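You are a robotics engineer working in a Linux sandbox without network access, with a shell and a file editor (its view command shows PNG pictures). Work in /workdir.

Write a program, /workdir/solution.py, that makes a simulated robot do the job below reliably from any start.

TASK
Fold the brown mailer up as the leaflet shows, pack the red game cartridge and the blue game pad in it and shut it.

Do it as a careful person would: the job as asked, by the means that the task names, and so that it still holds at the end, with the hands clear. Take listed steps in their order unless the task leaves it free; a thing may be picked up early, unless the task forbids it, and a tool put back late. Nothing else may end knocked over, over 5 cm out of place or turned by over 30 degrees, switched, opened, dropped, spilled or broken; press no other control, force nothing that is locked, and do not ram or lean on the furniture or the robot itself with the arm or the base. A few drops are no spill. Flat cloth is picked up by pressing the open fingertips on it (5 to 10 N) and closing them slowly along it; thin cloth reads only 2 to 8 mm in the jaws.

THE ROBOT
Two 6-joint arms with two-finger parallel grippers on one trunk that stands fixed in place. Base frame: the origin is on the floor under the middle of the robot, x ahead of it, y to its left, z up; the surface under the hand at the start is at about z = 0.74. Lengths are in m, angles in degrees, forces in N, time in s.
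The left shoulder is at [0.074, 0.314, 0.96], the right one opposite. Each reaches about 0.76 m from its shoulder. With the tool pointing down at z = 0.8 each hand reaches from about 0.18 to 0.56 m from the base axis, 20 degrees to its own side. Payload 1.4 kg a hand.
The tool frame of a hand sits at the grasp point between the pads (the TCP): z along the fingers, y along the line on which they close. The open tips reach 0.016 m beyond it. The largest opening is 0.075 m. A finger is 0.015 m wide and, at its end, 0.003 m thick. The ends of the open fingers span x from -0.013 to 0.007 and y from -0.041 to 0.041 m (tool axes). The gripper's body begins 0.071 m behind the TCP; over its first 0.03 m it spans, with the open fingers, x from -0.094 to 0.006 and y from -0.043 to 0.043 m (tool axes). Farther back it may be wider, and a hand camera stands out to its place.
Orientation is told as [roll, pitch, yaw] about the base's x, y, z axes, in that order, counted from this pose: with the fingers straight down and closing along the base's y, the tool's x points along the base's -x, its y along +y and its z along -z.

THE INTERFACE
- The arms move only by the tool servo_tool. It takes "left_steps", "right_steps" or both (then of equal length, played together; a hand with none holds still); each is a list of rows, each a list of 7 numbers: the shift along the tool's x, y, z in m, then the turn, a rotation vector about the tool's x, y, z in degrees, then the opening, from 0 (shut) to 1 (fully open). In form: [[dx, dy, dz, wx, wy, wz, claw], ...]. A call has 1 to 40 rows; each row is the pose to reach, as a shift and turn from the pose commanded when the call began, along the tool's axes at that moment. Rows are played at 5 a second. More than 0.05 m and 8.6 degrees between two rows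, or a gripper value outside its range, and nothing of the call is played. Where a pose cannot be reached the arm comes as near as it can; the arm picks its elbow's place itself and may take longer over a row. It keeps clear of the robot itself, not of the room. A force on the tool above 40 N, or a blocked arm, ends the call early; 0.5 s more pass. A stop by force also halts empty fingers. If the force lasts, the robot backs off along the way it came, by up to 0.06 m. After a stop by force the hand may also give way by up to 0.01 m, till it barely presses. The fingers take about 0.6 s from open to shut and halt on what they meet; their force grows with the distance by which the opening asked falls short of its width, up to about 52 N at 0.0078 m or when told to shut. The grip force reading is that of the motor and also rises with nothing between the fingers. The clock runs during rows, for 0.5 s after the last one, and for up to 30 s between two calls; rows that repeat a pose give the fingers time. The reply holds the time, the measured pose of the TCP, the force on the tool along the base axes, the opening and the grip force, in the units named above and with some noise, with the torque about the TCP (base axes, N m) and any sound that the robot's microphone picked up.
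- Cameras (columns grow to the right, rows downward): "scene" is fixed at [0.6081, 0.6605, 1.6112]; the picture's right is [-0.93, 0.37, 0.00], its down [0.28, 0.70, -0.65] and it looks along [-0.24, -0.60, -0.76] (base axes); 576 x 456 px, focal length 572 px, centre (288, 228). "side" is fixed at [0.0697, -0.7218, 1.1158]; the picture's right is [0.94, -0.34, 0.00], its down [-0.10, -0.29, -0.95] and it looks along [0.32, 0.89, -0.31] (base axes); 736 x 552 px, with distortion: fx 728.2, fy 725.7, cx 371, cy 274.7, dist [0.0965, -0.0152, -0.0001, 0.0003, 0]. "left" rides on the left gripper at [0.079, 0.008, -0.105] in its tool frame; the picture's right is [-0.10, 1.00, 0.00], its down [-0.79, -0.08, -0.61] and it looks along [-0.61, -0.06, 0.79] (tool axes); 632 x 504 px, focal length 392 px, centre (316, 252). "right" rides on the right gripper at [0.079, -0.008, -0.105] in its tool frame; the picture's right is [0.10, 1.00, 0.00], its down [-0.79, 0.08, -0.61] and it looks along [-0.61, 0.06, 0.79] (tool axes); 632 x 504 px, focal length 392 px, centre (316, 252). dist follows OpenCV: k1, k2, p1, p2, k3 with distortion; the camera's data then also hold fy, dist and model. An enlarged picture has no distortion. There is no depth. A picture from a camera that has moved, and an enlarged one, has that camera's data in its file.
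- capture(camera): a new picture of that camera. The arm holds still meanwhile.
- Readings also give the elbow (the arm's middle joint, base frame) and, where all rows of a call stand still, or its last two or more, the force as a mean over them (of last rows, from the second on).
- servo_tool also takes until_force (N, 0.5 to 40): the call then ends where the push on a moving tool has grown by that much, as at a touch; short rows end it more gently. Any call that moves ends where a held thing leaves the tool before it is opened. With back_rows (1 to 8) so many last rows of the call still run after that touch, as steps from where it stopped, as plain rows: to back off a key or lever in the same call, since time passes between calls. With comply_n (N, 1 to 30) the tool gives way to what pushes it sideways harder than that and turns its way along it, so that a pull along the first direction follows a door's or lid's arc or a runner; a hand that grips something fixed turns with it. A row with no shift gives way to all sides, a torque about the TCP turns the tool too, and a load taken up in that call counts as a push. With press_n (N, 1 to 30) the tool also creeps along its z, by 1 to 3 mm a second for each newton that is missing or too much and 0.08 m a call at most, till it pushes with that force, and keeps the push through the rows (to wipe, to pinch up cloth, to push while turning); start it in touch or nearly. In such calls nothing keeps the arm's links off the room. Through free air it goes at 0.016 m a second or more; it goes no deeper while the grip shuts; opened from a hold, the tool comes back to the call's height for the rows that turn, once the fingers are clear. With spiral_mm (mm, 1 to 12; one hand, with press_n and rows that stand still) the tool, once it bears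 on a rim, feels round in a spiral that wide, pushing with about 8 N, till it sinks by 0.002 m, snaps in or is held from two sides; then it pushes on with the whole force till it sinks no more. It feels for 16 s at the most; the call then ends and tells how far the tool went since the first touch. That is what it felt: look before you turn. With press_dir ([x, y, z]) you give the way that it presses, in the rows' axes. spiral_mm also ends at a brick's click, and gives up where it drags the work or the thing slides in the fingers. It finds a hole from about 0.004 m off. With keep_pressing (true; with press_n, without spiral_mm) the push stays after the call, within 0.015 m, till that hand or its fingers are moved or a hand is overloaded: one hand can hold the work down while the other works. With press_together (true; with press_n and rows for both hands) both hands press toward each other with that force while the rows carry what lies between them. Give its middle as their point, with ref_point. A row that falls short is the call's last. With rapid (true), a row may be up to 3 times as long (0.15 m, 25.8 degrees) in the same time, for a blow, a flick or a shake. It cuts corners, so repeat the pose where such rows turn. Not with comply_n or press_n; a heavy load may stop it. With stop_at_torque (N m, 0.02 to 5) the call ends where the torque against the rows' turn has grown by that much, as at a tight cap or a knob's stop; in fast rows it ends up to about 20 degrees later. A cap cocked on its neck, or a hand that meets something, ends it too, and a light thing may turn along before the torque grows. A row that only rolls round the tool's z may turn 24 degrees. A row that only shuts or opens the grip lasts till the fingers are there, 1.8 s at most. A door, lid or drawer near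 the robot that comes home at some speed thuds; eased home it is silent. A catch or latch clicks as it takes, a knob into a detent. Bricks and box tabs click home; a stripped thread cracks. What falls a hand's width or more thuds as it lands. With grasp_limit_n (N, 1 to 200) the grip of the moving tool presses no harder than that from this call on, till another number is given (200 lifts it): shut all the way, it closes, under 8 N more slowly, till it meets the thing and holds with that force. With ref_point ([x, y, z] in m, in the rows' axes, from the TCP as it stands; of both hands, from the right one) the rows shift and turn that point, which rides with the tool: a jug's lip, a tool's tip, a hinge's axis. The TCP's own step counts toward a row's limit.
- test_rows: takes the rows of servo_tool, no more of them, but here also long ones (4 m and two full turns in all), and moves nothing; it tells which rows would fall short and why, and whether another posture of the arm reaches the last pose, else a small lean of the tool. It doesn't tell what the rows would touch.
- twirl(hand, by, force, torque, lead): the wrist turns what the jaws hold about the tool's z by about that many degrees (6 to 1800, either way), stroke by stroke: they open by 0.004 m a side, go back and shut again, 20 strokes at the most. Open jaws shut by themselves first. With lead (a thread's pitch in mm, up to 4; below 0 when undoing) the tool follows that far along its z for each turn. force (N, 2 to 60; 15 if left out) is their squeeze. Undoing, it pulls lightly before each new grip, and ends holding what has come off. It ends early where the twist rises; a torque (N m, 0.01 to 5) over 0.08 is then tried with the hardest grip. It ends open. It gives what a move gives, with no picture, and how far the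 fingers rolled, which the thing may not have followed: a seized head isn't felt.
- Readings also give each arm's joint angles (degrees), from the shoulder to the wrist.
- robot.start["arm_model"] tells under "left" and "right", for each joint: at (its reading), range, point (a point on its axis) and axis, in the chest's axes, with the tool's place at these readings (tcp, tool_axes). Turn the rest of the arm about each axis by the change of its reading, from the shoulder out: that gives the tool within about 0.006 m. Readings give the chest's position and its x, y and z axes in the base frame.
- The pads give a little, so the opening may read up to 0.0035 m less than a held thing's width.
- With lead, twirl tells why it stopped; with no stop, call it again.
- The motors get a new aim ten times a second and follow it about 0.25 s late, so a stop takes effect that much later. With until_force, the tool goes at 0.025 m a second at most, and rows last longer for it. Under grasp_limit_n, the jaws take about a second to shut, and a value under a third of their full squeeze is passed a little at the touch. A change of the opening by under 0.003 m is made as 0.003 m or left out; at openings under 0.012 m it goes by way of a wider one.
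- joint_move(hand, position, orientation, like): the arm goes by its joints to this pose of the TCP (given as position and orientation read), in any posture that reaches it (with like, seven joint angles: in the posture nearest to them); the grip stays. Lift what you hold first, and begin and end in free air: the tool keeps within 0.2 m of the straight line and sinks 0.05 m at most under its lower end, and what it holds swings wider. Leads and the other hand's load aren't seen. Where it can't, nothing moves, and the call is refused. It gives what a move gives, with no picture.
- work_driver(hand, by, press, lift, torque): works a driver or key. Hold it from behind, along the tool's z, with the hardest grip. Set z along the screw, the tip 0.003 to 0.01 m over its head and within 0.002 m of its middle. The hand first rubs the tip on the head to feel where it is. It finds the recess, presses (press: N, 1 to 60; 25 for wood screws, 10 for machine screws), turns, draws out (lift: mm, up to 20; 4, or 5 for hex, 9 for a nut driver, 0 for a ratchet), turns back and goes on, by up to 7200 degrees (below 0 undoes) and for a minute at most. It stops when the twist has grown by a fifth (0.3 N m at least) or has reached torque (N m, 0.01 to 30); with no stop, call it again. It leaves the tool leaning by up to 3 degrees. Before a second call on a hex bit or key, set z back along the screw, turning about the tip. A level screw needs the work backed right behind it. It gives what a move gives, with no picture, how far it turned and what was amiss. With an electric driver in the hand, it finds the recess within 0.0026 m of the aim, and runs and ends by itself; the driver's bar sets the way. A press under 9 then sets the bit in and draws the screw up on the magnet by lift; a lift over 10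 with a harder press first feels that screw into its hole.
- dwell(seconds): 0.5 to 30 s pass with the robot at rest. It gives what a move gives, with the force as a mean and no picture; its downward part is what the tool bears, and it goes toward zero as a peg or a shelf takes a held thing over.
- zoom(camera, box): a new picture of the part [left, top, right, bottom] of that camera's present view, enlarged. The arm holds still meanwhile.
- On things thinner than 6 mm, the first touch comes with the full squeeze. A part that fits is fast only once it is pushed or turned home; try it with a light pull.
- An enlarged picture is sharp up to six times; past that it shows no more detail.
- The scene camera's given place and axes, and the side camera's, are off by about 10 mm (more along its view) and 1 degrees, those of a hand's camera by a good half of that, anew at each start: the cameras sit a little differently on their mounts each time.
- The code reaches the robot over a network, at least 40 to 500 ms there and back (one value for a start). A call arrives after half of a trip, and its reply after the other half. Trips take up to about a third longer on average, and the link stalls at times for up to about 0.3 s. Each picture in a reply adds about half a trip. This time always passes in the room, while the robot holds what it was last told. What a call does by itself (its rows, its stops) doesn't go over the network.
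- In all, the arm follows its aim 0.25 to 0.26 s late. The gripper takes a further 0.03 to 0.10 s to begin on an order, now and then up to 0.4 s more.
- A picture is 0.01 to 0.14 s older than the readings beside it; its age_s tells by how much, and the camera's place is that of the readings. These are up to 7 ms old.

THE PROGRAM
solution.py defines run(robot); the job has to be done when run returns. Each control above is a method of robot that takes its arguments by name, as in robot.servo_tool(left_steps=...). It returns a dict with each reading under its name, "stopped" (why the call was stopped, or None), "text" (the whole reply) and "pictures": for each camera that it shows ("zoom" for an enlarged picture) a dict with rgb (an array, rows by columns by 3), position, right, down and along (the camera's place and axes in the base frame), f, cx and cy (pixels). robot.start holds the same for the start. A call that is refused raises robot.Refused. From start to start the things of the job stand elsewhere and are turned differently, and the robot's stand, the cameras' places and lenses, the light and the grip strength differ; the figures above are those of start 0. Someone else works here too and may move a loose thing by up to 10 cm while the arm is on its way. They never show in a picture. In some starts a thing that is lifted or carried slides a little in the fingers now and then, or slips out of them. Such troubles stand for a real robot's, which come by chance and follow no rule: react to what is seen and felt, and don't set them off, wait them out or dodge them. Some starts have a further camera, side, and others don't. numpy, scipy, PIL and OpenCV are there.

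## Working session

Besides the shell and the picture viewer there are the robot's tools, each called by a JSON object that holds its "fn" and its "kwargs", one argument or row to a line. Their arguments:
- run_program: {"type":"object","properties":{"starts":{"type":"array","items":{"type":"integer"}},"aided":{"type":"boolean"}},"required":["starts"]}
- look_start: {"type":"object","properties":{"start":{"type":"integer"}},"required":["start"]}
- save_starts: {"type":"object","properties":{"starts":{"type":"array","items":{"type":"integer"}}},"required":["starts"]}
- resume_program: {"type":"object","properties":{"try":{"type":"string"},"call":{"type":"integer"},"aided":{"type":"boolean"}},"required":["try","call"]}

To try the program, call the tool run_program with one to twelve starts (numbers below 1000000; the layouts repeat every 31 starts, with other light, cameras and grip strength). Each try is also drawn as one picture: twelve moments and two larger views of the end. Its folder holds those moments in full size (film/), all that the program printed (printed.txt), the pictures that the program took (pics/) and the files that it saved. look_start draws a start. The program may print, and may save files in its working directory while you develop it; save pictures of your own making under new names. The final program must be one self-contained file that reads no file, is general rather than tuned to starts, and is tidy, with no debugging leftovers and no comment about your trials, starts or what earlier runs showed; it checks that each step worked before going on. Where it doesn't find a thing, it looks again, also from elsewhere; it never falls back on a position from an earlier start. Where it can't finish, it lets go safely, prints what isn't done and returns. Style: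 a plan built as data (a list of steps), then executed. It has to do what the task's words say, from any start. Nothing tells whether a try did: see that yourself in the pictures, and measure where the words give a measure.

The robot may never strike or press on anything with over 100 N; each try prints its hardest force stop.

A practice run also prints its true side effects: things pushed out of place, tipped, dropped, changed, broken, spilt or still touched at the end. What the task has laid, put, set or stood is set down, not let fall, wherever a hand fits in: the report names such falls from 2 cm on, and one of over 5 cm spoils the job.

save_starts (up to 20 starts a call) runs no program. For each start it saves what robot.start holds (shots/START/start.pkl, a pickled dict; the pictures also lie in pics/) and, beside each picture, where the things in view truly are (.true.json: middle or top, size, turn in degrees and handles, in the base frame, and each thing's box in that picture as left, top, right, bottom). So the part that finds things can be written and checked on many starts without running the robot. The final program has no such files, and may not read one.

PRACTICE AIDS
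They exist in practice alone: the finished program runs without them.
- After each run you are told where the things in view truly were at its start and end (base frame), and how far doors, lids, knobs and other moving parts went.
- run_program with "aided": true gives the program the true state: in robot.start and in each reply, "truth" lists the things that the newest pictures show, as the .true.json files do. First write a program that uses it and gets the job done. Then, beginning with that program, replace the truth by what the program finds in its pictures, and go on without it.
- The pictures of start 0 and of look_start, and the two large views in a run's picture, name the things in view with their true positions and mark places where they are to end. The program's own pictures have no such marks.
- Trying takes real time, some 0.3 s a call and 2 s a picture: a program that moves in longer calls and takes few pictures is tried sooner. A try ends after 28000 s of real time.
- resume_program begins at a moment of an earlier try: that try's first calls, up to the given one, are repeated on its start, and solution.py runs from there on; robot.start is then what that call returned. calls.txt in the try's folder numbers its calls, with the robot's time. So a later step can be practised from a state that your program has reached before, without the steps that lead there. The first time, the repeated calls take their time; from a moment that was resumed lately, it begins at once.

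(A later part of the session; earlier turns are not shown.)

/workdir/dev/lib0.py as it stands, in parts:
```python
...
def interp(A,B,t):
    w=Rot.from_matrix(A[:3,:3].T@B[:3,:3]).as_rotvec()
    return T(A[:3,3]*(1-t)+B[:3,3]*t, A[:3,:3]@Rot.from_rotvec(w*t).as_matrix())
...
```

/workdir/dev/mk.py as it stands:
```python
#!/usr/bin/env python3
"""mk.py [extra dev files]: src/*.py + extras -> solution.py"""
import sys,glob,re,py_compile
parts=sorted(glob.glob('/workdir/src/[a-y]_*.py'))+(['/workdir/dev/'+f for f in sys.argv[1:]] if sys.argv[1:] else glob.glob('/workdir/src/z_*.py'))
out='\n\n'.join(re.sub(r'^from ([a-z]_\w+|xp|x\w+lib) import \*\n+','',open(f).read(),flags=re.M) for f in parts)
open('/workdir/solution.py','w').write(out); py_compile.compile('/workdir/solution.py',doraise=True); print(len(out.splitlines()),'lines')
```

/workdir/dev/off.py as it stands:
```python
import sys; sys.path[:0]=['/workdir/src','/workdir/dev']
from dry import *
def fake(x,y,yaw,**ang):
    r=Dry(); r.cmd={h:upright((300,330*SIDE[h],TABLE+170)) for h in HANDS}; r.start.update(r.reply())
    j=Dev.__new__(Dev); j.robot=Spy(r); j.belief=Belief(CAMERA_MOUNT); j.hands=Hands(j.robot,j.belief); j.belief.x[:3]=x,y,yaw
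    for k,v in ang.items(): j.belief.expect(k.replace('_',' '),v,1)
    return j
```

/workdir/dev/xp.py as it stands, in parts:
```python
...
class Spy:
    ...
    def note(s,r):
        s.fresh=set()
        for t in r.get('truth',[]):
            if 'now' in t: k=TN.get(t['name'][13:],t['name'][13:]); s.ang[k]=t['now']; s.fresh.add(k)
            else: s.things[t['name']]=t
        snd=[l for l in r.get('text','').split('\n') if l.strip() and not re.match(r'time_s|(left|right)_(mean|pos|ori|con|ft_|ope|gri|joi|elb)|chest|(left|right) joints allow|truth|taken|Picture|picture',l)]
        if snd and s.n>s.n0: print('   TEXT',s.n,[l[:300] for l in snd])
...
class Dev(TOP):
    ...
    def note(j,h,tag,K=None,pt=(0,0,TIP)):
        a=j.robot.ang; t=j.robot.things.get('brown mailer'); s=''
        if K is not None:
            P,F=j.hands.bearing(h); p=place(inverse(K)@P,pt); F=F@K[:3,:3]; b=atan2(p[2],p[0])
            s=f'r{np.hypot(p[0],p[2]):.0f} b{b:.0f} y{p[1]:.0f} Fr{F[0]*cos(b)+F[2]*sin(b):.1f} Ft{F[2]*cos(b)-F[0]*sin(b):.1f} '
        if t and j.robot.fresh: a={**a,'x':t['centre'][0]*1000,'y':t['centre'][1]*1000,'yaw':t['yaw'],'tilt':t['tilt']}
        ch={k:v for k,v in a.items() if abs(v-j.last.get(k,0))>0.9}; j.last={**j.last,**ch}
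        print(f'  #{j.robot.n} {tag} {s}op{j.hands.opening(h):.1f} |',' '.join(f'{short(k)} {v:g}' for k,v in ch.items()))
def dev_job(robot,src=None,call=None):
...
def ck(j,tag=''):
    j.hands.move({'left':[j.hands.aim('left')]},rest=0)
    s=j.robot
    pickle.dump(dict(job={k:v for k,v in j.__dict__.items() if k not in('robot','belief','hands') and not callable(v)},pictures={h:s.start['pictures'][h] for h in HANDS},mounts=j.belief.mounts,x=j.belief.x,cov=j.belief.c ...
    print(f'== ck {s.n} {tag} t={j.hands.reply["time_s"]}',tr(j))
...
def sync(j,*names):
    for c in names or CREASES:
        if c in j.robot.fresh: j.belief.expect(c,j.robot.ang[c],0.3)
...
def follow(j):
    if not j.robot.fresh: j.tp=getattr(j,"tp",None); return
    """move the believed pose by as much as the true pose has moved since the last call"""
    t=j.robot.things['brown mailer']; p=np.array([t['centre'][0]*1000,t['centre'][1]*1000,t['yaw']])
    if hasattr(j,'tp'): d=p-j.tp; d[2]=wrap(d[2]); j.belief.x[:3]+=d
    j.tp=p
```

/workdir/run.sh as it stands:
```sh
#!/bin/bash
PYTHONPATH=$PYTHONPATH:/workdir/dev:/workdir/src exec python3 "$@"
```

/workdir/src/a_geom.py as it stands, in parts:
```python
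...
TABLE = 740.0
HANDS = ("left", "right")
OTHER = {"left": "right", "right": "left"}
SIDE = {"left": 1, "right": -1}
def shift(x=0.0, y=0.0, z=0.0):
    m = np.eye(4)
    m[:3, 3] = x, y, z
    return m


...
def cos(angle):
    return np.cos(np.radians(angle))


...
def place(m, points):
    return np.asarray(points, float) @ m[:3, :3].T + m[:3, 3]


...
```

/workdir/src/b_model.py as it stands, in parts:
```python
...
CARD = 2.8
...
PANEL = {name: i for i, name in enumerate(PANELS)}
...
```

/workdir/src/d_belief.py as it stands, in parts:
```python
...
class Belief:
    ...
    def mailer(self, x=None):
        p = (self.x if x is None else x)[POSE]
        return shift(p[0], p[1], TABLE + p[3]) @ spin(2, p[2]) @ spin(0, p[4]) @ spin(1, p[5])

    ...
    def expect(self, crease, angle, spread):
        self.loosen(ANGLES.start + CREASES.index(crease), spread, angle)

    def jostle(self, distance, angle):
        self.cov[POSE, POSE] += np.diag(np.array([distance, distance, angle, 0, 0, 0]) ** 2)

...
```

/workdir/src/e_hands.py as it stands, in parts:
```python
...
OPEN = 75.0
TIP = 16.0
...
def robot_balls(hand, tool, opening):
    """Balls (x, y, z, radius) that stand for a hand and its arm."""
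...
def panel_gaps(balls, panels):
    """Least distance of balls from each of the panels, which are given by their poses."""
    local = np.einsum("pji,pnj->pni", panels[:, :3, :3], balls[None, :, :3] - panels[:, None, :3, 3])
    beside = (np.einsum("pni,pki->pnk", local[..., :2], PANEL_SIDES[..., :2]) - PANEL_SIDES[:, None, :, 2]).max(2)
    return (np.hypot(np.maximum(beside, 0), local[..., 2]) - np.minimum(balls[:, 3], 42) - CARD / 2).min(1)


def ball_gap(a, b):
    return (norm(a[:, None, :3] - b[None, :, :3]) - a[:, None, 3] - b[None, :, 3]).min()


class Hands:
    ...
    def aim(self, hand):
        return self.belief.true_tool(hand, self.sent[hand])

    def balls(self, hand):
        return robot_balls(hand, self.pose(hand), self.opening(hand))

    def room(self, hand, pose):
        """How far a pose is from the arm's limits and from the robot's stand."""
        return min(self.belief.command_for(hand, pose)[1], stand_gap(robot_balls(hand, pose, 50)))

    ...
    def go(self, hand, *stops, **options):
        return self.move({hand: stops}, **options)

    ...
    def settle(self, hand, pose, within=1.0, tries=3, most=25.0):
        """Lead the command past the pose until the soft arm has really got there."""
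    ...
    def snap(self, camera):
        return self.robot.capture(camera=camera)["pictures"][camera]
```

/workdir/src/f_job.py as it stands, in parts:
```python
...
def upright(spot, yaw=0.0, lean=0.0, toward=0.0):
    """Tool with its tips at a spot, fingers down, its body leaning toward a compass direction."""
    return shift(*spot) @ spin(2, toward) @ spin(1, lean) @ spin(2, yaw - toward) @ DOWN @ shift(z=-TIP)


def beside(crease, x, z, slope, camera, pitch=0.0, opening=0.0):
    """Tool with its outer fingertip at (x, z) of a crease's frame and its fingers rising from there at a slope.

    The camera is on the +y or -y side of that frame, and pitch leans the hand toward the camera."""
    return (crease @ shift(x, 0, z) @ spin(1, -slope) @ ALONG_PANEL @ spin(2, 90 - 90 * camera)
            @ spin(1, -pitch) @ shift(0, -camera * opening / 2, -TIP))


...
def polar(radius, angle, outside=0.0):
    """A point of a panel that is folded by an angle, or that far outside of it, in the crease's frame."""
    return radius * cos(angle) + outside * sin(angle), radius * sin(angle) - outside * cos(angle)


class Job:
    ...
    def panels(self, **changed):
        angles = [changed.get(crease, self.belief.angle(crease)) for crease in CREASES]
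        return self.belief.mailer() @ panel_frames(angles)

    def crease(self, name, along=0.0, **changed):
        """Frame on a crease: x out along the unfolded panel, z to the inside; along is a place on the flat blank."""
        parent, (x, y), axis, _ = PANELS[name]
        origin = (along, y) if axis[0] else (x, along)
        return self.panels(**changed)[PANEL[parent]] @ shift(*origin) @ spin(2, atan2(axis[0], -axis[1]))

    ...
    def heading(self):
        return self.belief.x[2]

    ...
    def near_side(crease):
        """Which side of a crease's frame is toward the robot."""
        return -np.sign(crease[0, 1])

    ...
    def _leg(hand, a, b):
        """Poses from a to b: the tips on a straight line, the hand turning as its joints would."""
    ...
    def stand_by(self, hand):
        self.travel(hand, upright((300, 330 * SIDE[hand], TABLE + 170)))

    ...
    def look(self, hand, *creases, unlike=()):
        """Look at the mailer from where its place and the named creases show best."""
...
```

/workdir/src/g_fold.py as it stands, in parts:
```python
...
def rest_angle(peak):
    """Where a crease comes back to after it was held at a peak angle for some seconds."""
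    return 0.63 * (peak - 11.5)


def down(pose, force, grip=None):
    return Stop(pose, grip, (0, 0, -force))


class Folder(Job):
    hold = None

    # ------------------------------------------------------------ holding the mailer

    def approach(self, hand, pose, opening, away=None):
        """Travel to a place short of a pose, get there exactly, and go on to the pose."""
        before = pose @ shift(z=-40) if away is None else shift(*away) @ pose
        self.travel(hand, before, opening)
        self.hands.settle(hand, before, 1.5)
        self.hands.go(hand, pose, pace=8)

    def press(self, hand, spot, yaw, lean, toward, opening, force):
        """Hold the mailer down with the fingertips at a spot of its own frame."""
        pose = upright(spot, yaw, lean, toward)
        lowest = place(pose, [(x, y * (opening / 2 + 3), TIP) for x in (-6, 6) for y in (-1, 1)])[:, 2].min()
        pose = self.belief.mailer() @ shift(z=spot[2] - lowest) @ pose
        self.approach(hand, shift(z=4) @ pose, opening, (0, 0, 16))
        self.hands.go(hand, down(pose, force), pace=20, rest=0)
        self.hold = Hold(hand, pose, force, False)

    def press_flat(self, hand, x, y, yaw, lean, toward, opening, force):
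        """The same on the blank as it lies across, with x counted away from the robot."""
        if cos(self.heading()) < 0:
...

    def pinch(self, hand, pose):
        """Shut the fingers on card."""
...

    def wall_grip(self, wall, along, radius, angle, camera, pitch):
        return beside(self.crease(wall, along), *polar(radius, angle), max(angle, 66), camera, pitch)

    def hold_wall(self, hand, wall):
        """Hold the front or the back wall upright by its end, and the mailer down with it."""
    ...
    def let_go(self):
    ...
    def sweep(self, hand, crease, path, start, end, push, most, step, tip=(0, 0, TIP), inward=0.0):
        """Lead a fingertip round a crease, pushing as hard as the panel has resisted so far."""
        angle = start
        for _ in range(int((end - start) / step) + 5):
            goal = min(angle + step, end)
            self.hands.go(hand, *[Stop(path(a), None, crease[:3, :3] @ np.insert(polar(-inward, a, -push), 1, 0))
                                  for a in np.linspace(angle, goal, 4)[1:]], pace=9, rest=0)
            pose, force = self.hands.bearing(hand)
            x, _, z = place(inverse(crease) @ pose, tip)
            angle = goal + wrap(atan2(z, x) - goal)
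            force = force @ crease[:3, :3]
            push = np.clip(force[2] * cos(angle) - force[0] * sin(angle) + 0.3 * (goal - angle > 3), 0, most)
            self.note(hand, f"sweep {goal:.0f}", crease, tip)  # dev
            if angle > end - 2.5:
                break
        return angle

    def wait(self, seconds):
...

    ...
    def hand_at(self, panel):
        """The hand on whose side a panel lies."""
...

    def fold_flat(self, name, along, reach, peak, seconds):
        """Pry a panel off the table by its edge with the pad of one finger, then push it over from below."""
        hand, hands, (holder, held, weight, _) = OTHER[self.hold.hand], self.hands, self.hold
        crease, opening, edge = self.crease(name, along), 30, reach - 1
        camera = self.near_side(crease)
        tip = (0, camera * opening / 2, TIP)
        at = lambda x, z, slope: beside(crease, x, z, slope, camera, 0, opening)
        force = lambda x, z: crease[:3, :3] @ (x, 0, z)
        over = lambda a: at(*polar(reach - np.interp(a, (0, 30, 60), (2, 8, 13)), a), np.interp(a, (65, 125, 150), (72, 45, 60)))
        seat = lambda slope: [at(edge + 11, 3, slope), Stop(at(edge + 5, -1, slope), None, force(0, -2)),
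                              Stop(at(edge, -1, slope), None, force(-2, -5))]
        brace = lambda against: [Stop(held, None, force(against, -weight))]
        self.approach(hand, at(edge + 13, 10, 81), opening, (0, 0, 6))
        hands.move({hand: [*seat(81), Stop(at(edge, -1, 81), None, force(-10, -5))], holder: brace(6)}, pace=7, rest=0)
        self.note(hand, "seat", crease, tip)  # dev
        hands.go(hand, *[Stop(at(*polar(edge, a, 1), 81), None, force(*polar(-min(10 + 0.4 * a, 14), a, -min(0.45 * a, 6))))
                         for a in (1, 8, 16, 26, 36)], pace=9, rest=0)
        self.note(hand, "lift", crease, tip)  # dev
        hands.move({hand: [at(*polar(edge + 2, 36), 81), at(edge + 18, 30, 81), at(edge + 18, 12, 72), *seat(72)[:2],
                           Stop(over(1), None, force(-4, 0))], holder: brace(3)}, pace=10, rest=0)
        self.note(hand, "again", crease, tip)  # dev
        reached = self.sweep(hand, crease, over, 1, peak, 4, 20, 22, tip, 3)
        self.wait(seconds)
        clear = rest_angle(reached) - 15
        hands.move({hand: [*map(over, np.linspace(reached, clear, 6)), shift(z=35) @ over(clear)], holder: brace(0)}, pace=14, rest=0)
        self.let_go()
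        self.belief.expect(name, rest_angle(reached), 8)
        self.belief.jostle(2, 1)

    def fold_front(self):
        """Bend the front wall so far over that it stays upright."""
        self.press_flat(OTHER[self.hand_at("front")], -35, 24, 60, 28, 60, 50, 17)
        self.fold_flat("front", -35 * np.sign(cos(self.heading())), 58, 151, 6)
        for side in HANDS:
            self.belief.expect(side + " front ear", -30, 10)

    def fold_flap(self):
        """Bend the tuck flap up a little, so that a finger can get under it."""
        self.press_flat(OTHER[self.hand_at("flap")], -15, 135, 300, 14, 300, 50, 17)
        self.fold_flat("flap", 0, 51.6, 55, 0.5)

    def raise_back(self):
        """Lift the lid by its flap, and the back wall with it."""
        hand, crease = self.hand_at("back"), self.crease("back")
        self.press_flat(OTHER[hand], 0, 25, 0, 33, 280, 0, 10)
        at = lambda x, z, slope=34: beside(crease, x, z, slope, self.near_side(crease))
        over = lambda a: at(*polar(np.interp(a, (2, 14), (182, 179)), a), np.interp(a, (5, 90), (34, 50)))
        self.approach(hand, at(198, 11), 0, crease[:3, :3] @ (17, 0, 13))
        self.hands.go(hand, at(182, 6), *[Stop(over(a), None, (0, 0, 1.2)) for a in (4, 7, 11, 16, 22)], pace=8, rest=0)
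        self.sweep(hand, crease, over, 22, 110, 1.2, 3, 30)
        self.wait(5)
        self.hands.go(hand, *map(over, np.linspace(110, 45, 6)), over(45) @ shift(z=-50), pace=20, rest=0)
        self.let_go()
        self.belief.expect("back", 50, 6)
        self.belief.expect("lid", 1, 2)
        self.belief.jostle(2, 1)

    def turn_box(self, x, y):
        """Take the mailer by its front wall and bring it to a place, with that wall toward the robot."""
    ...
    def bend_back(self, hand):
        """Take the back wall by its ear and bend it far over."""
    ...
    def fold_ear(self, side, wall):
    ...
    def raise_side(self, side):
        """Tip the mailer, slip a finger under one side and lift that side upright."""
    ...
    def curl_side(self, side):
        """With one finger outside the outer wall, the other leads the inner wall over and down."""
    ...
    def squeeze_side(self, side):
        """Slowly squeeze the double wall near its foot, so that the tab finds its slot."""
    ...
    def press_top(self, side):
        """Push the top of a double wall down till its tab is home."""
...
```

View /workdir/pics/m.png

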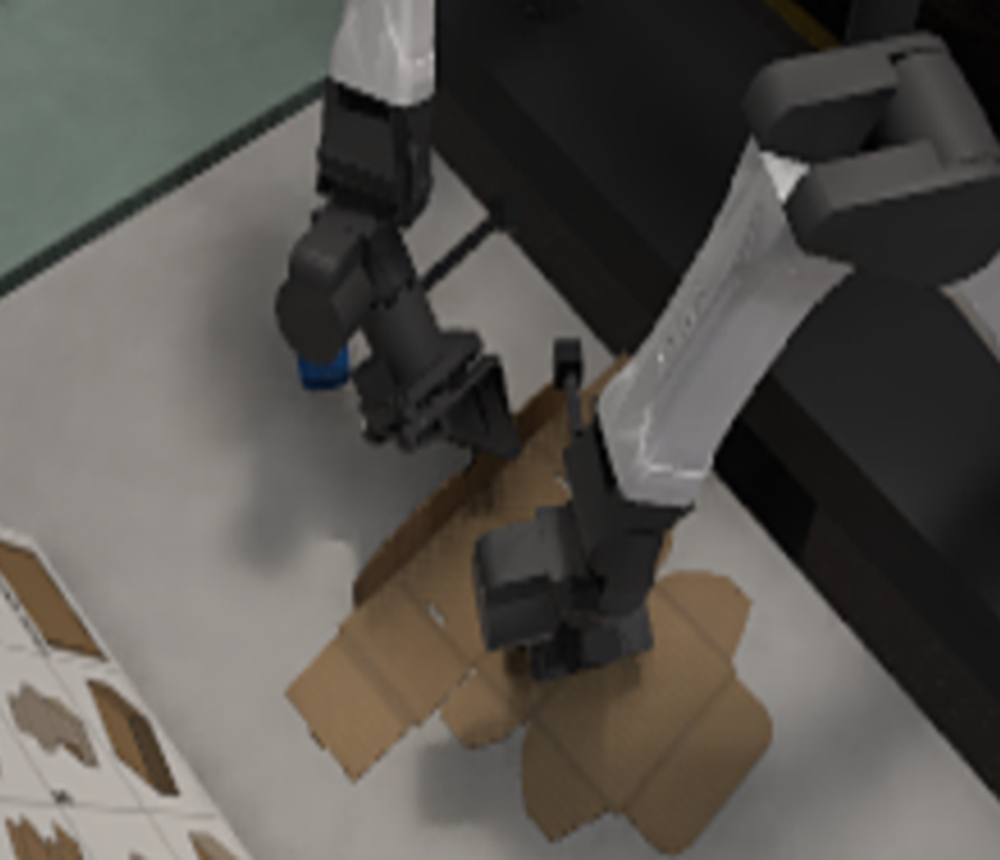

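```bash
cd /workdir && cat > /tmp/t1.py <<'EOF'
from off import *
def presspose(j,x,y,yaw,lean,toward,opening):
    pose = upright((x,y,CARD), yaw, lean, toward)
    lowest = place(pose, [(x, y * (opening / 2 + 3), TIP) for x in (-6, 6) for y in (-1, 1)])[:, 2].min()
    return j.belief.mailer() @ shift(z=CARD - lowest) @ pose
for x in (355,420,480):
  j=fake(x,14,0,flap=31)
  K=j.crease('front'); c=j.near_side(K)
  for pitch in (-15,0,15,30):
    print(x,pitch,[(a,round(j.hands.room('left',j.wall_grip('front',0,34,a,c,pitch))),round((lambda b:(b[:,2]-b[:,3]).min()-TABLE)(robot_balls('left',j.wall_grip('front',0,34,a,c,pitch),3)))) for a in (66,75,90,120,140,150,155)])
j=fake(368,14,0,flap=31,front=92)
for y,lean,toward,yaw in ((25,33,280,0),(0,20,280,0),(5,20,270,0),(10,20,270,0),(15,18,270,0),(0,15,270,0),(20,22,270,0),(10,25,240,0),(15,25,230,0),(15,30,220,0)):
  for x in (0,-30):
    P=presspose(j,x,y,yaw,lean,toward,0); b=robot_balls('right',P,0)
    g=panel_gaps(b,j.panels(back=96,lid=12,flap=42))
    print(x,y,lean,toward,yaw,'front',g[PANEL['front']].round(),g[PANEL['left front ear']].round(),'back',g[[PANEL[n] for n in ('back','lid','flap','left wing','right wing')]].round(),j.hands.room('right',P).round())
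EOF
./run.sh /tmp/t1.py
```

```text
355 -15 [(66, -65, 30), (75, -37, 32), (90, 5, 34), (120, 45, 28), (140, 37, 20), (150, 27, 11), (155, 22, 2)]
355 0 [(66, -32, 31), (75, -5, 33), (90, 30, 35), (120, 63, 29), (140, 44, 20), (150, 35, 15), (155, 31, 12)]
355 15 [(66, 1, 30), (75, 24, 32), (90, 48, 34), (120, 48, 28), (140, 43, 20), (150, 36, 14), (155, 26, 12)]
355 30 [(66, 23, 29), (75, 23, 31), (90, 23, 33), (120, 23, 27), (140, 23, 19), (150, 12, 14), (155, 3, 9)]
420 -15 [(66, -111, 30), (75, -85, 32), (90, -43, 34), (120, 27, 28), (140, 36, 20), (150, 27, 11), (155, 22, 2)]
420 0 [(66, -73, 31), (75, -43, 33), (90, 6, 35), (120, 58, 29), (140, 43, 20), (150, 33, 15), (155, 29, 12)]
420 15 [(66, -32, 30), (75, 1, 32), (90, 41, 34), (120, 71, 28), (140, 54, 20), (150, 45, 14), (155, 41, 12)]
420 30 [(66, 12, 29), (75, 39, 31), (90, 62, 33), (120, 56, 27), (140, 42, 19), (150, 26, 14), (155, 17, 9)]
480 -15 [(66, -156, 30), (75, -131, 32), (90, -92, 34), (120, -29, 28), (140, -5, 20), (150, 0, 11), (155, 1, 2)]
480 0 [(66, -115, 31), (75, -87, 33), (90, -41, 35), (120, 35, 29), (140, 42, 20), (150, 32, 15), (155, 27, 12)]
480 15 [(66, -69, 30), (75, -38, 32), (90, 12, 34), (120, 68, 28), (140, 52, 20), (150, 43, 14), (155, 39, 12)]
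480 30 [(66, -20, 29), (75, 12, 31), (90, 56, 33), (120, 71, 27), (140, 53, 19), (150, 37, 14), (155, 29, 9)]
0 25 33 280 0 front -14.0 48.0 back [20. 12.  4. 46. 12.] 58.0
-30 25 33 280 0 front -14.0 49.0 back [20. 12.  2. 48. 13.] 58.0
0 0 20 280 0 front 2.0 58.0 back [ 41.  15. -12.  42.  16.] 55.0
-30 0 20 280 0 front 2.0 47.0 back [ 41.  15. -13.  45.  18.] 60.0
0 5 20 270 0 front 6.0 53.0 back [ 38.  11. -17.  38.  11.] 60.0
-30 5 20 270 0 front 6.0 42.0 back [ 38.  11. -17.  40.  16.] 63.0
0 10 20 270 0 front 4.0 54.0 back [ 33.   6. -22.  33.   6.] 60.0
-30 10 20 270 0 front 4.0 42.0 back [ 33.   6. -22.  35.  12.] 63.0
0 15 18 270 0 front 7.0 57.0 back [ 26.  -2. -33.  23.  -2.] 57.0
-30 15 18 270 0 front 7.0 42.0 back [ 26.  -2. -33.  26.   6.] 62.0
0 0 15 270 0 front 8.0 57.0 back [ 38.   8. -26.  31.   8.] 55.0
-30 0 15 270 0 front 8.0 42.0 back [ 38.   8. -26.  34.  13.] 59.0
0 20 22 270 0 front 3.0 53.0 back [ 25.  -0. -26.  27.  -0.] 61.0
-30 20 22 270 0 front 3.0 42.0 back [ 25.  -0. -26.  30.   7.] 63.0
0 10 25 240 0 front 4.0 35.0 back [ 34.   6. -15.  38.   8.] 66.0
-30 10 25 240 0 front 4.0 24.0 back [ 34.   6. -15.  22.  29.] 36.0
0 15 25 230 0 front 5.0 35.0 back [ 27.  -3. -26.  29.   5.] 59.0
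-30 15 25 230 0 front 5.0 18.0 back [ 27.  -3. -26.  12.  32.] 29.0
0 15 30 220 0 front 3.0 31.0 back [ 27.  -4. -27.  20.  17.] 48.0
-30 15 30 220 0 front 3.0 9.0 back [ 27.  -4. -24.   4.  45.] 18.0
```

```bash
cd /workdir && cat > /tmp/t1.py <<'EOF'
from off import *
def presspose(j,x,y,yaw,lean,toward,opening):
    pose = upright((x,y,CARD), yaw, lean, toward)
    lowest = place(pose, [(x, y * (opening / 2 + 3), TIP) for x in (-6, 6) for y in (-1, 1)])[:, 2].min()
    return j.belief.mailer() @ shift(z=CARD - lowest) @ pose
import itertools
for bx in (360,470):
 j=fake(bx,14,0,flap=31,front=92)
 for back in (85,95):
  pan=j.panels(back=back,lid=12,flap=42); res=[]
  K=j.crease('back'); a=back+15; W=robot_balls('left',beside(K,*polar(179,a),50,j.near_side(K)),0)
  for x,y,lean,toward,yaw in itertools.product((-60,-30,0,30),(-10,0,10,20),(10,15,20,25,30),(240,270,300),(-30,0,30,60)):
    P=presspose(j,x,y,yaw,lean,toward,0); b=robot_balls('right',P,0)
    if j.hands.room('right',P)<10: continue
    g=panel_gaps(b,pan); f=min(g[[PANEL[n] for n in('front','left front ear','right front ear')]]); l=min(g[[PANEL[n] for n in ('back','lid','flap','left wing','right wing')]])
    res.append((round(min(f,l+4)),round(f),round(l),round(ball_gap(b,W)),x,y,lean,toward,yaw))
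  print(bx,back,sorted(res)[::-1][:8])
EOF
./run.sh /tmp/t1.py
```

```text
360 85 [(8, 8, 13, 34, 30, 0, 15, 270, 0), (8, 8, 8, 19, 0, 0, 15, 270, 0), (8, 8, 8, 8, -30, 0, 15, 270, 0), (8, 8, 8, 8, -60, 0, 15, 270, 0), (7, 11, 3, 3, 30, 20, 15, 300, 0), (7, 9, 3, 24, 30, 10, 15, 270, 0), (7, 9, 3, 8, 30, 0, 10, 300, 0), (7, 7, 5, 16, 30, 10, 20, 240, 0)]
360 95 [(2, 2, 2, 27, 30, 10, 25, 270, 0), (2, 2, 0, 8, -30, 10, 30, 240, 0), (2, 2, 0, 6, 30, 10, 30, 240, 0), (2, 2, 0, 2, 0, 10, 30, 240, 0), (2, 2, -2, 20, 30, 0, 20, 270, 0), (1, 1, 16, 39, 30, 10, 30, 270, 0), (1, 1, 12, 22, 0, 10, 30, 270, 0), (1, 1, 12, 13, -30, 10, 30, 270, 0)]
470 85 [(8, 8, 8, 19, 0, 0, 15, 270, 0), (8, 8, 8, 8, -30, 0, 15, 270, 0), (8, 8, 8, 8, -60, 0, 15, 270, 0), (7, 7, 5, 19, -60, 10, 20, 240, 0), (7, 7, 5, 16, 30, 10, 20, 240, 0), (7, 7, 5, 7, -30, 10, 20, 240, 0), (7, 7, 5, 6, 0, 10, 20, 240, 0), (6, 10, 2, 17, 30, 0, 15, 240, 0)]
470 95 [(2, 2, 2, 26, -60, 10, 30, 240, 0), (2, 2, 0, 8, -30, 10, 30, 240, 0), (2, 2, 0, 6, 30, 10, 30, 240, 0), (2, 2, 0, 2, 0, 10, 30, 240, 0), (1, 1, 16, 37, 30, 10, 30, 270, 0), (1, 1, 12, 22, 0, 10, 30, 270, 0), (1, 1, 12, 13, -30, 10, 30, 270, 0), (1, 1, 12, 13, -60, 10, 30, 270, 0)]
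```

```bash
cd /workdir && python3 - <<'EOF'
import re
s=open('src/g_fold.py').read()
s=s.replace('''        self.travel(hand, before, opening)
        self.hands.settle(hand, before, 1.5)
        self.hands.go(hand, pose, pace=8)
''','''        self.travel(hand, before, opening)
        self.hands.settle(hand, before, 1.5)
        self.hands.go(hand, pose, pace=8)

    def roomiest(self, hand, choices, poses):
        """The choice whose poses keep the arm farthest from its limits."""
        return max(choices, key=lambda choice: min(self.hands.room(hand, pose) for pose in poses(choice)))
''')
s=s.replace('''    def wall_grip(self, wall, along, radius, angle, camera, pitch):
        return beside(self.crease(wall, along), *polar(radius, angle), max(angle, 66), camera, pitch)
''','''    def wall_grip(self, wall, along, radius, angle, camera, pitch, slope=66):
        return beside(self.crease(wall, along), *polar(radius, angle), max(angle, slope), camera, pitch)
''')
s=s.replace("np.insert(polar(-inward, a, -push), 1, 0))","np.insert(polar(-inward * (a < 65), a, -push), 1, 0))")
s=s.replace("np.interp(a, (65, 125, 150), (72, 45, 60)))","np.interp(a, (65, 125), (72, 50)))")
a=s.index('    def fold_front(self):'); b=s.index('    def fold_flap(self):')
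s=s[:a]+'''    def raise_front(self):
        self.press_flat(OTHER[self.hand_at("front")], -35, 24, 60, 28, 60, 50, 17)
        self.fold_flat("front", -35 * np.sign(cos(self.heading())), 58, 112, 3)

    def bend_front(self):
        """Bend the front wall so far over that it stays upright."""
        hand, peak, camera = self.hand_at("back"), 154, self.near_side(self.crease("front"))
        along = -22 * np.sign(cos(self.heading()))
        pitch = self.roomiest(hand, range(10, 41, 5), lambda p: [self.wall_grip("front", along, 36, a, camera, p) for a in (75, peak)])
        grip = lambda angle: self.wall_grip("front", along, 36, angle, camera, pitch, 75)
        angle = self.belief.angle("front")
        self.approach(hand, grip(angle), 32)
        self.hands.settle(hand, grip(angle), 1.5)
        self.pinch(hand, grip(max(angle, 75)))
        for angles in ((85, 95, 105), (115, 125, 132), (138, 144), (149, peak)):  # dev
            self.hands.go(hand, *[down(grip(a), np.interp(a, (90, 132, 154), (3, 5, 12))) for a in angles], pace=10)
            self.note(hand, f"bent {angles[-1]}", self.crease("front", along))  # dev
        self.wait(7)
        self.note(hand, "held", self.crease("front", along))  # dev
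        self.hands.go(hand, *map(grip, np.linspace(peak, 92, 6)))
        self.hold = self.hold._replace(pose=grip(92))
        self.let_go()
        self.belief.expect("front", rest_angle(peak), 4)
        for side in HANDS:
            self.belief.expect(side + " front ear", -15, 10)
        self.belief.jostle(5, 3)

'''+s[b:]
s=s.replace("self.press_flat(OTHER[hand], 0, 25, 0, 33, 280, 0, 10)","self.press_flat(OTHER[hand], 30, 0, 0, 15, 270, 0, 10)")
s=s.replace("self.sweep(hand, crease, over, 22, 110, 1.2, 3, 30)\n        self.wait(5)\n        self.hands.go(hand, *map(over, np.linspace(110, 45, 6))","self.sweep(hand, crease, over, 22, 101, 1.2, 3, 28)\n        self.wait(6)\n        self.hands.go(hand, *map(over, np.linspace(101, 45, 6))")
s=s.replace('self.belief.expect("back", 50, 6)','self.belief.expect("back", 46, 6)')
s=s.replace('''    hold = None

''','''    hold = None

    def travel(self, hand, goal, opening=None):
        """Travel, after the other hand has made way if it is free."""
        other = OTHER[hand]
        if not (self.hold and self.hold.hand == other):
            passing = [robot_balls(hand, pose, OPEN) for pose in self._leg(hand, self.hands.aim(hand), goal)]
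            if ball_gap(np.vstack(passing), self.hands.balls(other)) < 70:
                super().travel(other, standing_by(other))
        super().travel(hand, goal, opening)

''',1)
open('src/g_fold.py','w').write(s)
s=open('src/f_job.py').read()
s=s.replace('''        self.travel(hand, upright((300, 330 * SIDE[hand], TABLE + 170)))''','''        self.travel(hand, standing_by(hand))''')
s=s.replace('''def beside(crease''','''def standing_by(hand):
    return upright((300, 330 * SIDE[hand], TABLE + 170))


def beside(crease''',1)
open('src/f_job.py','w').write(s)
EOF
cat > dev/x8.py <<'EOF'
from xp import *
def refresh(j):
    j.hands.snap('scene'); sync(j); follow(j)
def run(robot):
    j=dev_job(robot,'013_start3',22); refresh(j)
    j.fold_flap(); refresh(j); ck(j,'flap')
    j.raise_front(); refresh(j); ck(j,'front')
    j.bend_front(); refresh(j); ck(j,'bent front')
    j.raise_back(); refresh(j); ck(j,'back')
    j.turn_box(385,30); j.stand_by('right'); j.hands.snap('scene'); sync(j); j.look('left'); j.__dict__.pop('tp',None); refresh(j); ck(j,'turned')
    j.bend_back('left'); refresh(j); ck(j,'bent')
EOF
./run.sh dev/dry.py x8 013_start3 22 2>&1 | grep -v '^  #' | tail -20; dev/mk.py xp.py x8.py
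```

```text
== ck 39 flap t=34.9 [0.368, 0.014, 0.742] 6.0 0 Lwin 0.5? Lbacear 0.5?
== ck 58 front t=77.1 [0.368, 0.014, 0.742] 6.0 0 Lwin 0.5? Lbacear 0.5?
== ck 73 bent front t=114.3 [0.368, 0.014, 0.742] 6.0 0 Lwin 0.5? Lbacear 0.5?
== ck 89 back t=156.5 [0.368, 0.014, 0.742] 6.0 0 Lwin 0.5? Lbacear 0.5?
  see#101 left q 0.9 pose [384.9  30.1 -90. ] d [0. 0. 0.] fro 90>89.8~4.0(-0.0?) bac 46>46.0~6.0(-0.0?) fla 27>27.4~8.0(-0.0?) Rfroear -15>-15.0~10.0(0.0?) Lfroear -15>-15.0~10.0(0.2?)
== ck 103 turned t=184.7 [0.368, 0.014, 0.742] 6.0 0 Lwin 0.5? Lbacear 0.5?
== ck 114 bent t=213.3 [0.368, 0.014, 0.742] 6.0 0 Lwin 0.5? Lbacear 0.5?
1270 lines
```

{"fn": "resume_program", "kwargs": {
  "try": "013_start3",
  "call": 22,
  "aided": true
}}

```text
start 3: the program ran to its end; ended at 329 s after 107 calls; force stops 0; side effects: none; picture: runs/042_start3/film.png
truly, at the start (base frame, m): brown mailer middle [0.354, 0.161, 0.741], turned 25.0 degrees; red game cartridge middle [0.491, 0.365, 0.748], turned 108.0 degrees; brown mailer inside top [0.352, 0.164, 0.743], turned 25.0 degrees; blue game pad middle [0.388, -0.234, 0.748], turned -28.0 degrees; brown mailer left front ear middle [0.294, 0.049, 0.741], turned to -0.0 degrees (shut 90.0, open 0.0); brown mailer left inner wall middle [0.194, 0.086, 0.741], turned to -0.0 degrees (shut 90.0, open 0.0); brown mailer left wall top middle [0.223, 0.1, 0.741], turned to -0.0 degrees (shut 90.0, open 0.0); brown mailer left outer wall middle [0.252, 0.113, 0.741], turned to -0.0 degrees (shut 90.0, open 0.0); brown mailer front wall middle [0.387, 0.09, 0.741], turned to 0.0 degrees (shut 90.0, open 0.0); brown mailer back wall middle [0.321, 0.231, 0.741], turned to -0.0 degrees (shut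 90.0, open 0.0); brown mailer lid middle [0.289, 0.301, 0.741], turned to -0.0 degrees (shut 90.0, open 0.0); brown mailer left lid wing middle [0.205, 0.262, 0.741], turned to 0.0 degrees (shut 90.0, open 0.0); brown mailer left back ear middle [0.23, 0.187, 0.741], turned to 0.0 degrees (shut 90.0, open 0.0); brown mailer right lid wing middle [0.374, 0.34, 0.741], turned to 0.0 degrees (shut 90.0, open 0.0); brown mailer right back ear middle [0.414, 0.273, 0.741], turned to 0.0 degrees (shut 90.0, open 0.0); brown mailer tuck flap middle [0.259, 0.367, 0.741], turned to -0.0 degrees (shut 90.0, open 0.0)
truly, at the end (base frame, m): brown mailer middle [0.395, 0.017, 0.744], turned -87.0 degrees; red game cartridge middle [0.491, 0.365, 0.748], turned 108.0 degrees; brown mailer inside top [0.399, 0.017, 0.745], turned -87.0 degrees; blue game pad middle [0.388, -0.235, 0.748], turned -29.0 degrees; brown mailer left lid wing middle [0.469, 0.116, 0.842], turned to 0.4 degrees (shut 90.0, open 0.0); brown mailer left back ear middle [0.446, 0.121, 0.767], turned to -1.0 degrees (shut 90.0, open 0.0); brown mailer left wall top middle [0.387, 0.161, 0.742], turned to 1.2 degrees (shut 90.0, open 0.0); brown mailer left outer wall middle [0.389, 0.129, 0.741], turned to 1.4 degrees (shut 90.0, open 0.0); brown mailer left inner wall middle [0.385, 0.193, 0.742], turned to -0.0 degrees (shut 90.0, open 0.0); brown mailer lid middle [0.474, 0.024, 0.845], turned to -0.3 degrees (shut 90.0, open 0.0); brown mailer left front ear middle [0.332, 0.113, 0.769], turned to -23.6 degrees (shut 90.0, open 0.0); brown mailer back wall middle [0.452, 0.021, 0.772], turned to 73.4 degrees (shut 90.0, open 0.0); brown mailer tuck flap middle [0.482, 0.026, 0.914], turned to 30.4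 degrees (shut 90.0, open 0.0); brown mailer front wall middle [0.346, 0.015, 0.772], turned to 90.0 degrees (shut 90.0, open 0.0); brown mailer right lid wing middle [0.479, -0.069, 0.847], turned to 0.1 degrees (shut 90.0, open 0.0); brown mailer right back ear middle [0.457, -0.081, 0.772], turned to 0.3 degrees (shut 90.0, open 0.0)
truly, parts that move: brown mailer left front ear turns from 90 (shut) to 0 (open) degrees: -0 at the start, -45.5 to 0.2 on the way, -23.6 at the end; brown mailer left inner wall turns from 90 (shut) to 0 (open) degrees: -0 at the start, -0 to -0 on the way, -0 at the end; brown mailer left wall top turns from 90 (shut) to 0 (open) degrees: -0 at the start, -0 to 1.3 on the way, 1.2 at the end; brown mailer left outer wall turns from 90 (shut) to 0 (open) degrees: -0 at the start, -0 to 8 on the way, 1.4 at the end; brown mailer front wall turns from 90 (shut) to 0 (open) degrees: 0 at the start, 0 to 152.8 on the way, 90 at the end; brown mailer back wall turns from 90 (shut) to 0 (open) degrees: -0 at the start, -0 to 128.7 on the way, 73.4 at the end; brown mailer lid turns from 90 (shut) to 0 (open) degrees: -0 at the start, -0.3 to 11.8 on the way, -0.3 at the end; brown mailer left lid wing turns from 90 (shut) to 0 (open) degrees: 0 at the start, 0 to 0.5 on the way, 0.4 at the end
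  #32 seat r54 b-1 y-0 Fr-10.6 Ft-5.3 op30.9 | x 368 y 14 yaw 6
  #33 lift r52 b32 y-0 Fr-14.4 Ft5.9 op31.2 | fla 34.7 y 13
  #34 again r49 b2 y-0 Fr-3.9 Ft-0.6 op30.4 | fla 14.5
  #35 sweep 23 r45 b24 y0 Fr-3.4 Ft3.2 op30.4 | fla 35.1
  #36 sweep 46 r43 b41 y0 Fr-3.9 Ft3.3 op30.4 | fla 49.7
  #37 sweep 55 r41 b53 y-0 Fr-3.8 Ft3.6 op30.4 | fla 59.9
== ck 43 flap t=113.1 [0.368, 0.013, 0.742] 6.0 0 Lwin 0.5 Lbacear 0.6 fla 30.6
  #51 seat r57 b-3 y-1 Fr-9.6 Ft-4.5 op30.7 | fla 30.6
  #52 lift r55 b27 y-2 Fr-13.1 Ft6.4 op31.2 | fro 29.4
  #53 again r53 b2 y-0 Fr-3.2 Ft0.2 op30.4 | fro 11.1
  #54 sweep 23 r50 b23 y-0 Fr-2.6 Ft3.9 op30.4 | fro 30.9
  #55 sweep 45 r49 b39 y-0 Fr-3.6 Ft4.2 op30.4 | fro 45.2
  #56 sweep 61 r44 b64 y-0 Fr-2.1 Ft4.4 op30.4 | fro 66.6
  #57 sweep 86 r44 b88 y0 Fr1.0 Ft3.7 op30.4 | fro 88
  #58 sweep 110 r45 b108 y0 Fr-0.4 Ft4.8 op30.2 | fro 107.1
  #59 sweep 112 r45 b112 y1 Fr0.1 Ft4.7 op30.2 | fro 111.2
== ck 65 front t=164.9 [0.368, 0.013, 0.742] 6.0 0 fro 63.5 Lwin 0.5 Lbacear 0.5 fla 30.6?
  #72 bent 105 r35 b105 y-0 Fr-2.7 Ft1.2 op2.6 | fro 103.9 x 367 y 15
  #73 bent 132 r36 b130 y0 Fr-3.4 Ft3.3 op2.6 | fro 131.1 x 368 y 16 yaw 5
  #74 bent 144 r36 b138 y1 Fr-5.7 Ft6.8 op2.6 | Lfroear -7.8 fro 141.5 Rfroear -7.8 yaw 6
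  #75 bent 154 r37 b144 y-0 Fr-7.6 Ft10.1 op3.1 | Lfroear -24.5 fro 148.8 Rfroear -24.5 y 17 til 1
  #76 held r36 b150 y-1 Fr-5.5 Ft10.5 op2.6 | Lfroear -45.5 fro 152.8 Rfroear -45.5 til 0
== ck 82 bent front t=209.1 [0.37, 0.017, 0.742] 6.0 0 Lfroear -23.6 fro 89.9 Lwin 0.5? Lbacear 0.5 fla 30.6? Rfroear -23.6
  #92 sweep 50 r179 b50 y-0 Fr-0.6 Ft1.4 op0.0 | Lfroear -23.6 fro 89.9 bac 37 lid 11.8 fla 35.9 Rfroear -23.6 x 370
  #93 sweep 78 r181 b78 y1 Fr-0.7 Ft1.1 op0.0 | bac 64.1
  #94 sweep 101 r181 b101 y1 Fr-0.6 Ft1.7 op0.0 | bac 87.3 lid 10.6 fla 36.9
== ck 100 back t=258.3 [0.37, 0.017, 0.741] 6.0 0 Lfroear -23.6 fro 89.9 bac 46.2 lid 1.0 Lwin 0.5? Lbacear 0.5 fla 30.8 Rfroear -23.6
  see#114 left q 0.83 pose [386.   31.2 -90.1] d [ 2.2  1.1 -0.1] 
== ck 116 turned t=294.7 [0.384, 0.027, 0.741] -91.0 0 Lfroear -23.6 fro 90.2 bac 43.4 lid 0.5 Lwin 0.5 Lbacear 0.5 fla 30.8? Routwal 0.6 Rfroear -23.6
  #122 bent op2.1 | Lwaltop 1.3 Loutwal 8 bac 128.2 lid -0.3 Lbacear -10.5 fla 30.5 x 396 y 16 yaw -86 til 9
== ck 129 bent t=329.2 [0.395, 0.017, 0.744] -87.0 1 Lfroear -23.6 Lwaltop 1.2 Loutwal 1.4 fro 90.0 bac 73.4 Lbacear -1.0 fla 30.4 Routwal 0.6? Rfroear -23.6?
```

```bash
cd /workdir; cut -c1-200 runs/042_start3/printed.txt | head -40
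```

```text
  #32 seat r54 b-1 y-0 Fr-10.6 Ft-5.3 op30.9 | x 368 y 14 yaw 6
  #33 lift r52 b32 y-0 Fr-14.4 Ft5.9 op31.2 | fla 34.7 y 13
  #34 again r49 b2 y-0 Fr-3.9 Ft-0.6 op30.4 | fla 14.5
  #35 sweep 23 r45 b24 y0 Fr-3.4 Ft3.2 op30.4 | fla 35.1
  #36 sweep 46 r43 b41 y0 Fr-3.9 Ft3.3 op30.4 | fla 49.7
  #37 sweep 55 r41 b53 y-0 Fr-3.8 Ft3.6 op30.4 | fla 59.9
== ck 43 flap t=113.1 [0.368, 0.013, 0.742] 6.0 0 Lwin 0.5 Lbacear 0.6 fla 30.6
  #51 seat r57 b-3 y-1 Fr-9.6 Ft-4.5 op30.7 | fla 30.6
  #52 lift r55 b27 y-2 Fr-13.1 Ft6.4 op31.2 | fro 29.4
  #53 again r53 b2 y-0 Fr-3.2 Ft0.2 op30.4 | fro 11.1
  #54 sweep 23 r50 b23 y-0 Fr-2.6 Ft3.9 op30.4 | fro 30.9
  #55 sweep 45 r49 b39 y-0 Fr-3.6 Ft4.2 op30.4 | fro 45.2
  #56 sweep 61 r44 b64 y-0 Fr-2.1 Ft4.4 op30.4 | fro 66.6
  #57 sweep 86 r44 b88 y0 Fr1.0 Ft3.7 op30.4 | fro 88
  #58 sweep 110 r45 b108 y0 Fr-0.4 Ft4.8 op30.2 | fro 107.1
  #59 sweep 112 r45 b112 y1 Fr0.1 Ft4.7 op30.2 | fro 111.2
== ck 65 front t=164.9 [0.368, 0.013, 0.742] 6.0 0 fro 63.5 Lwin 0.5 Lbacear 0.5 fla 30.6?
  #72 bent 105 r35 b105 y-0 Fr-2.7 Ft1.2 op2.6 | fro 103.9 x 367 y 15
  #73 bent 132 r36 b130 y0 Fr-3.4 Ft3.3 op2.6 | fro 131.1 x 368 y 16 yaw 5
  #74 bent 144 r36 b138 y1 Fr-5.7 Ft6.8 op2.6 | Lfroear -7.8 fro 141.5 Rfroear -7.8 yaw 6
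  #75 bent 154 r37 b144 y-0 Fr-7.6 Ft10.1 op3.1 | Lfroear -24.5 fro 148.8 Rfroear -24.5 y 17 til 1
  #76 held r36 b150 y-1 Fr-5.5 Ft10.5 op2.6 | Lfroear -45.5 fro 152.8 Rfroear -45.5 til 0
== ck 82 bent front t=209.1 [0.37, 0.017, 0.742] 6.0 0 Lfroear -23.6 fro 89.9 Lwin 0.5? Lbacear 0.5 fla 30.6? Rfroear -23.6
  #92 sweep 50 r179 b50 y-0 Fr-0.6 Ft1.4 op0.0 | Lfroear -23.6 fro 89.9 bac 37 lid 11.8 fla 35.9 Rfroear -23.6 x 370
  #93 sweep 78 r181 b78 y1 Fr-0.7 Ft1.1 op0.0 | bac 64.1
  #94 sweep 101 r181 b101 y1 Fr-0.6 Ft1.7 op0.0 | bac 87.3 lid 10.6 fla 36.9
== ck 100 back t=258.3 [0.37, 0.017, 0.741] 6.0 0 Lfroear -23.6 fro 89.9 bac 46.2 lid 1.0 Lwin 0.5? Lbacear 0.5 fla 30.8 Rfroear -23.6
  see#114 left q 0.83 pose [386.   31.2 -90.1] d [ 2.2  1.1 -0.1] 
== ck 116 turned t=294.7 [0.384, 0.027, 0.741] -91.0 0 Lfroear -23.6 fro 90.2 bac 43.4 lid 0.5 Lwin 0.5 Lbacear 0.5 fla 30.8? Routwal 0.6 Rfroear -23.6
  #122 bent op2.1 | Lwaltop 1.3 Loutwal 8 bac 128.2 lid -0.3 Lbacear -10.5 fla 30.5 x 396 y 16 yaw -86 til 9
== ck 129 bent t=329.2 [0.395, 0.017, 0.744] -87.0 1 Lfroear -23.6 Lwaltop 1.2 Loutwal 1.4 fro 90.0 bac 73.4 Lbacear -1.0 fla 30.4 Routwal 0.6? Rfroear -23.6?
```

```bash
cd /workdir
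cat > dev/x8.py <<'EOF'
from xp import *
def refresh(j):
    j.hands.snap('scene'); sync(j); follow(j)
def run(robot):
    j=dev_job(robot,'042_start3',129)
    j.hold_wall('left','front'); j.fold_ear('right','front'); j.let_go(); refresh(j); ck(j,'front ear')
    j.hold_wall('left','back'); refresh(j); j.fold_ear('right','back'); refresh(j); ck(j,'back ear')
    j.raise_side('right'); j.curl_side('right'); ck(j,'curled')
    j.squeeze_side('right'); j.press_top('right'); refresh(j); ck(j,'locked')
    j.let_go(); refresh(j); ck(j,'released')
EOF
./run.sh dev/dry.py x8 042_start3 129 2>&1 | grep -v '^  #' | tail -20; dev/mk.py xp.py x8.py
```

```text
== ck 146 front ear t=37.6 [0.395, 0.017, 0.744] -87.0 1 Lfroear -23.6? Lwaltop 1.2? Loutwal 1.4? fro 90.0? bac 73.4? Lbacear -1.0? fla 30.4? Routwal 0.6? Rfroear -23.6?
== ck 161 back ear t=73.2 [0.395, 0.017, 0.744] -87.0 1 Lfroear -23.6? Lwaltop 1.2? Loutwal 1.4? fro 90.0? bac 73.4? Lbacear -1.0? fla 30.4? Routwal 0.6? Rfroear -23.6?
== ck 172 curled t=99.2 [0.395, 0.017, 0.744] -87.0 1 Lfroear -23.6? Lwaltop 1.2? Loutwal 1.4? fro 90.0? bac 73.4? Lbacear -1.0? fla 30.4? Routwal 0.6? Rfroear -23.6?
== ck 184 locked t=121.0 [0.395, 0.017, 0.744] -87.0 1 Lfroear -23.6? Lwaltop 1.2? Loutwal 1.4? fro 90.0? bac 73.4? Lbacear -1.0? fla 30.4? Routwal 0.6? Rfroear -23.6?
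== ck 189 released t=126.2 [0.395, 0.017, 0.744] -87.0 1 Lfroear -23.6? Lwaltop 1.2? Loutwal 1.4? fro 90.0? bac 73.4? Lbacear -1.0? fla 30.4? Routwal 0.6? Rfroear -23.6?
1269 lines
```

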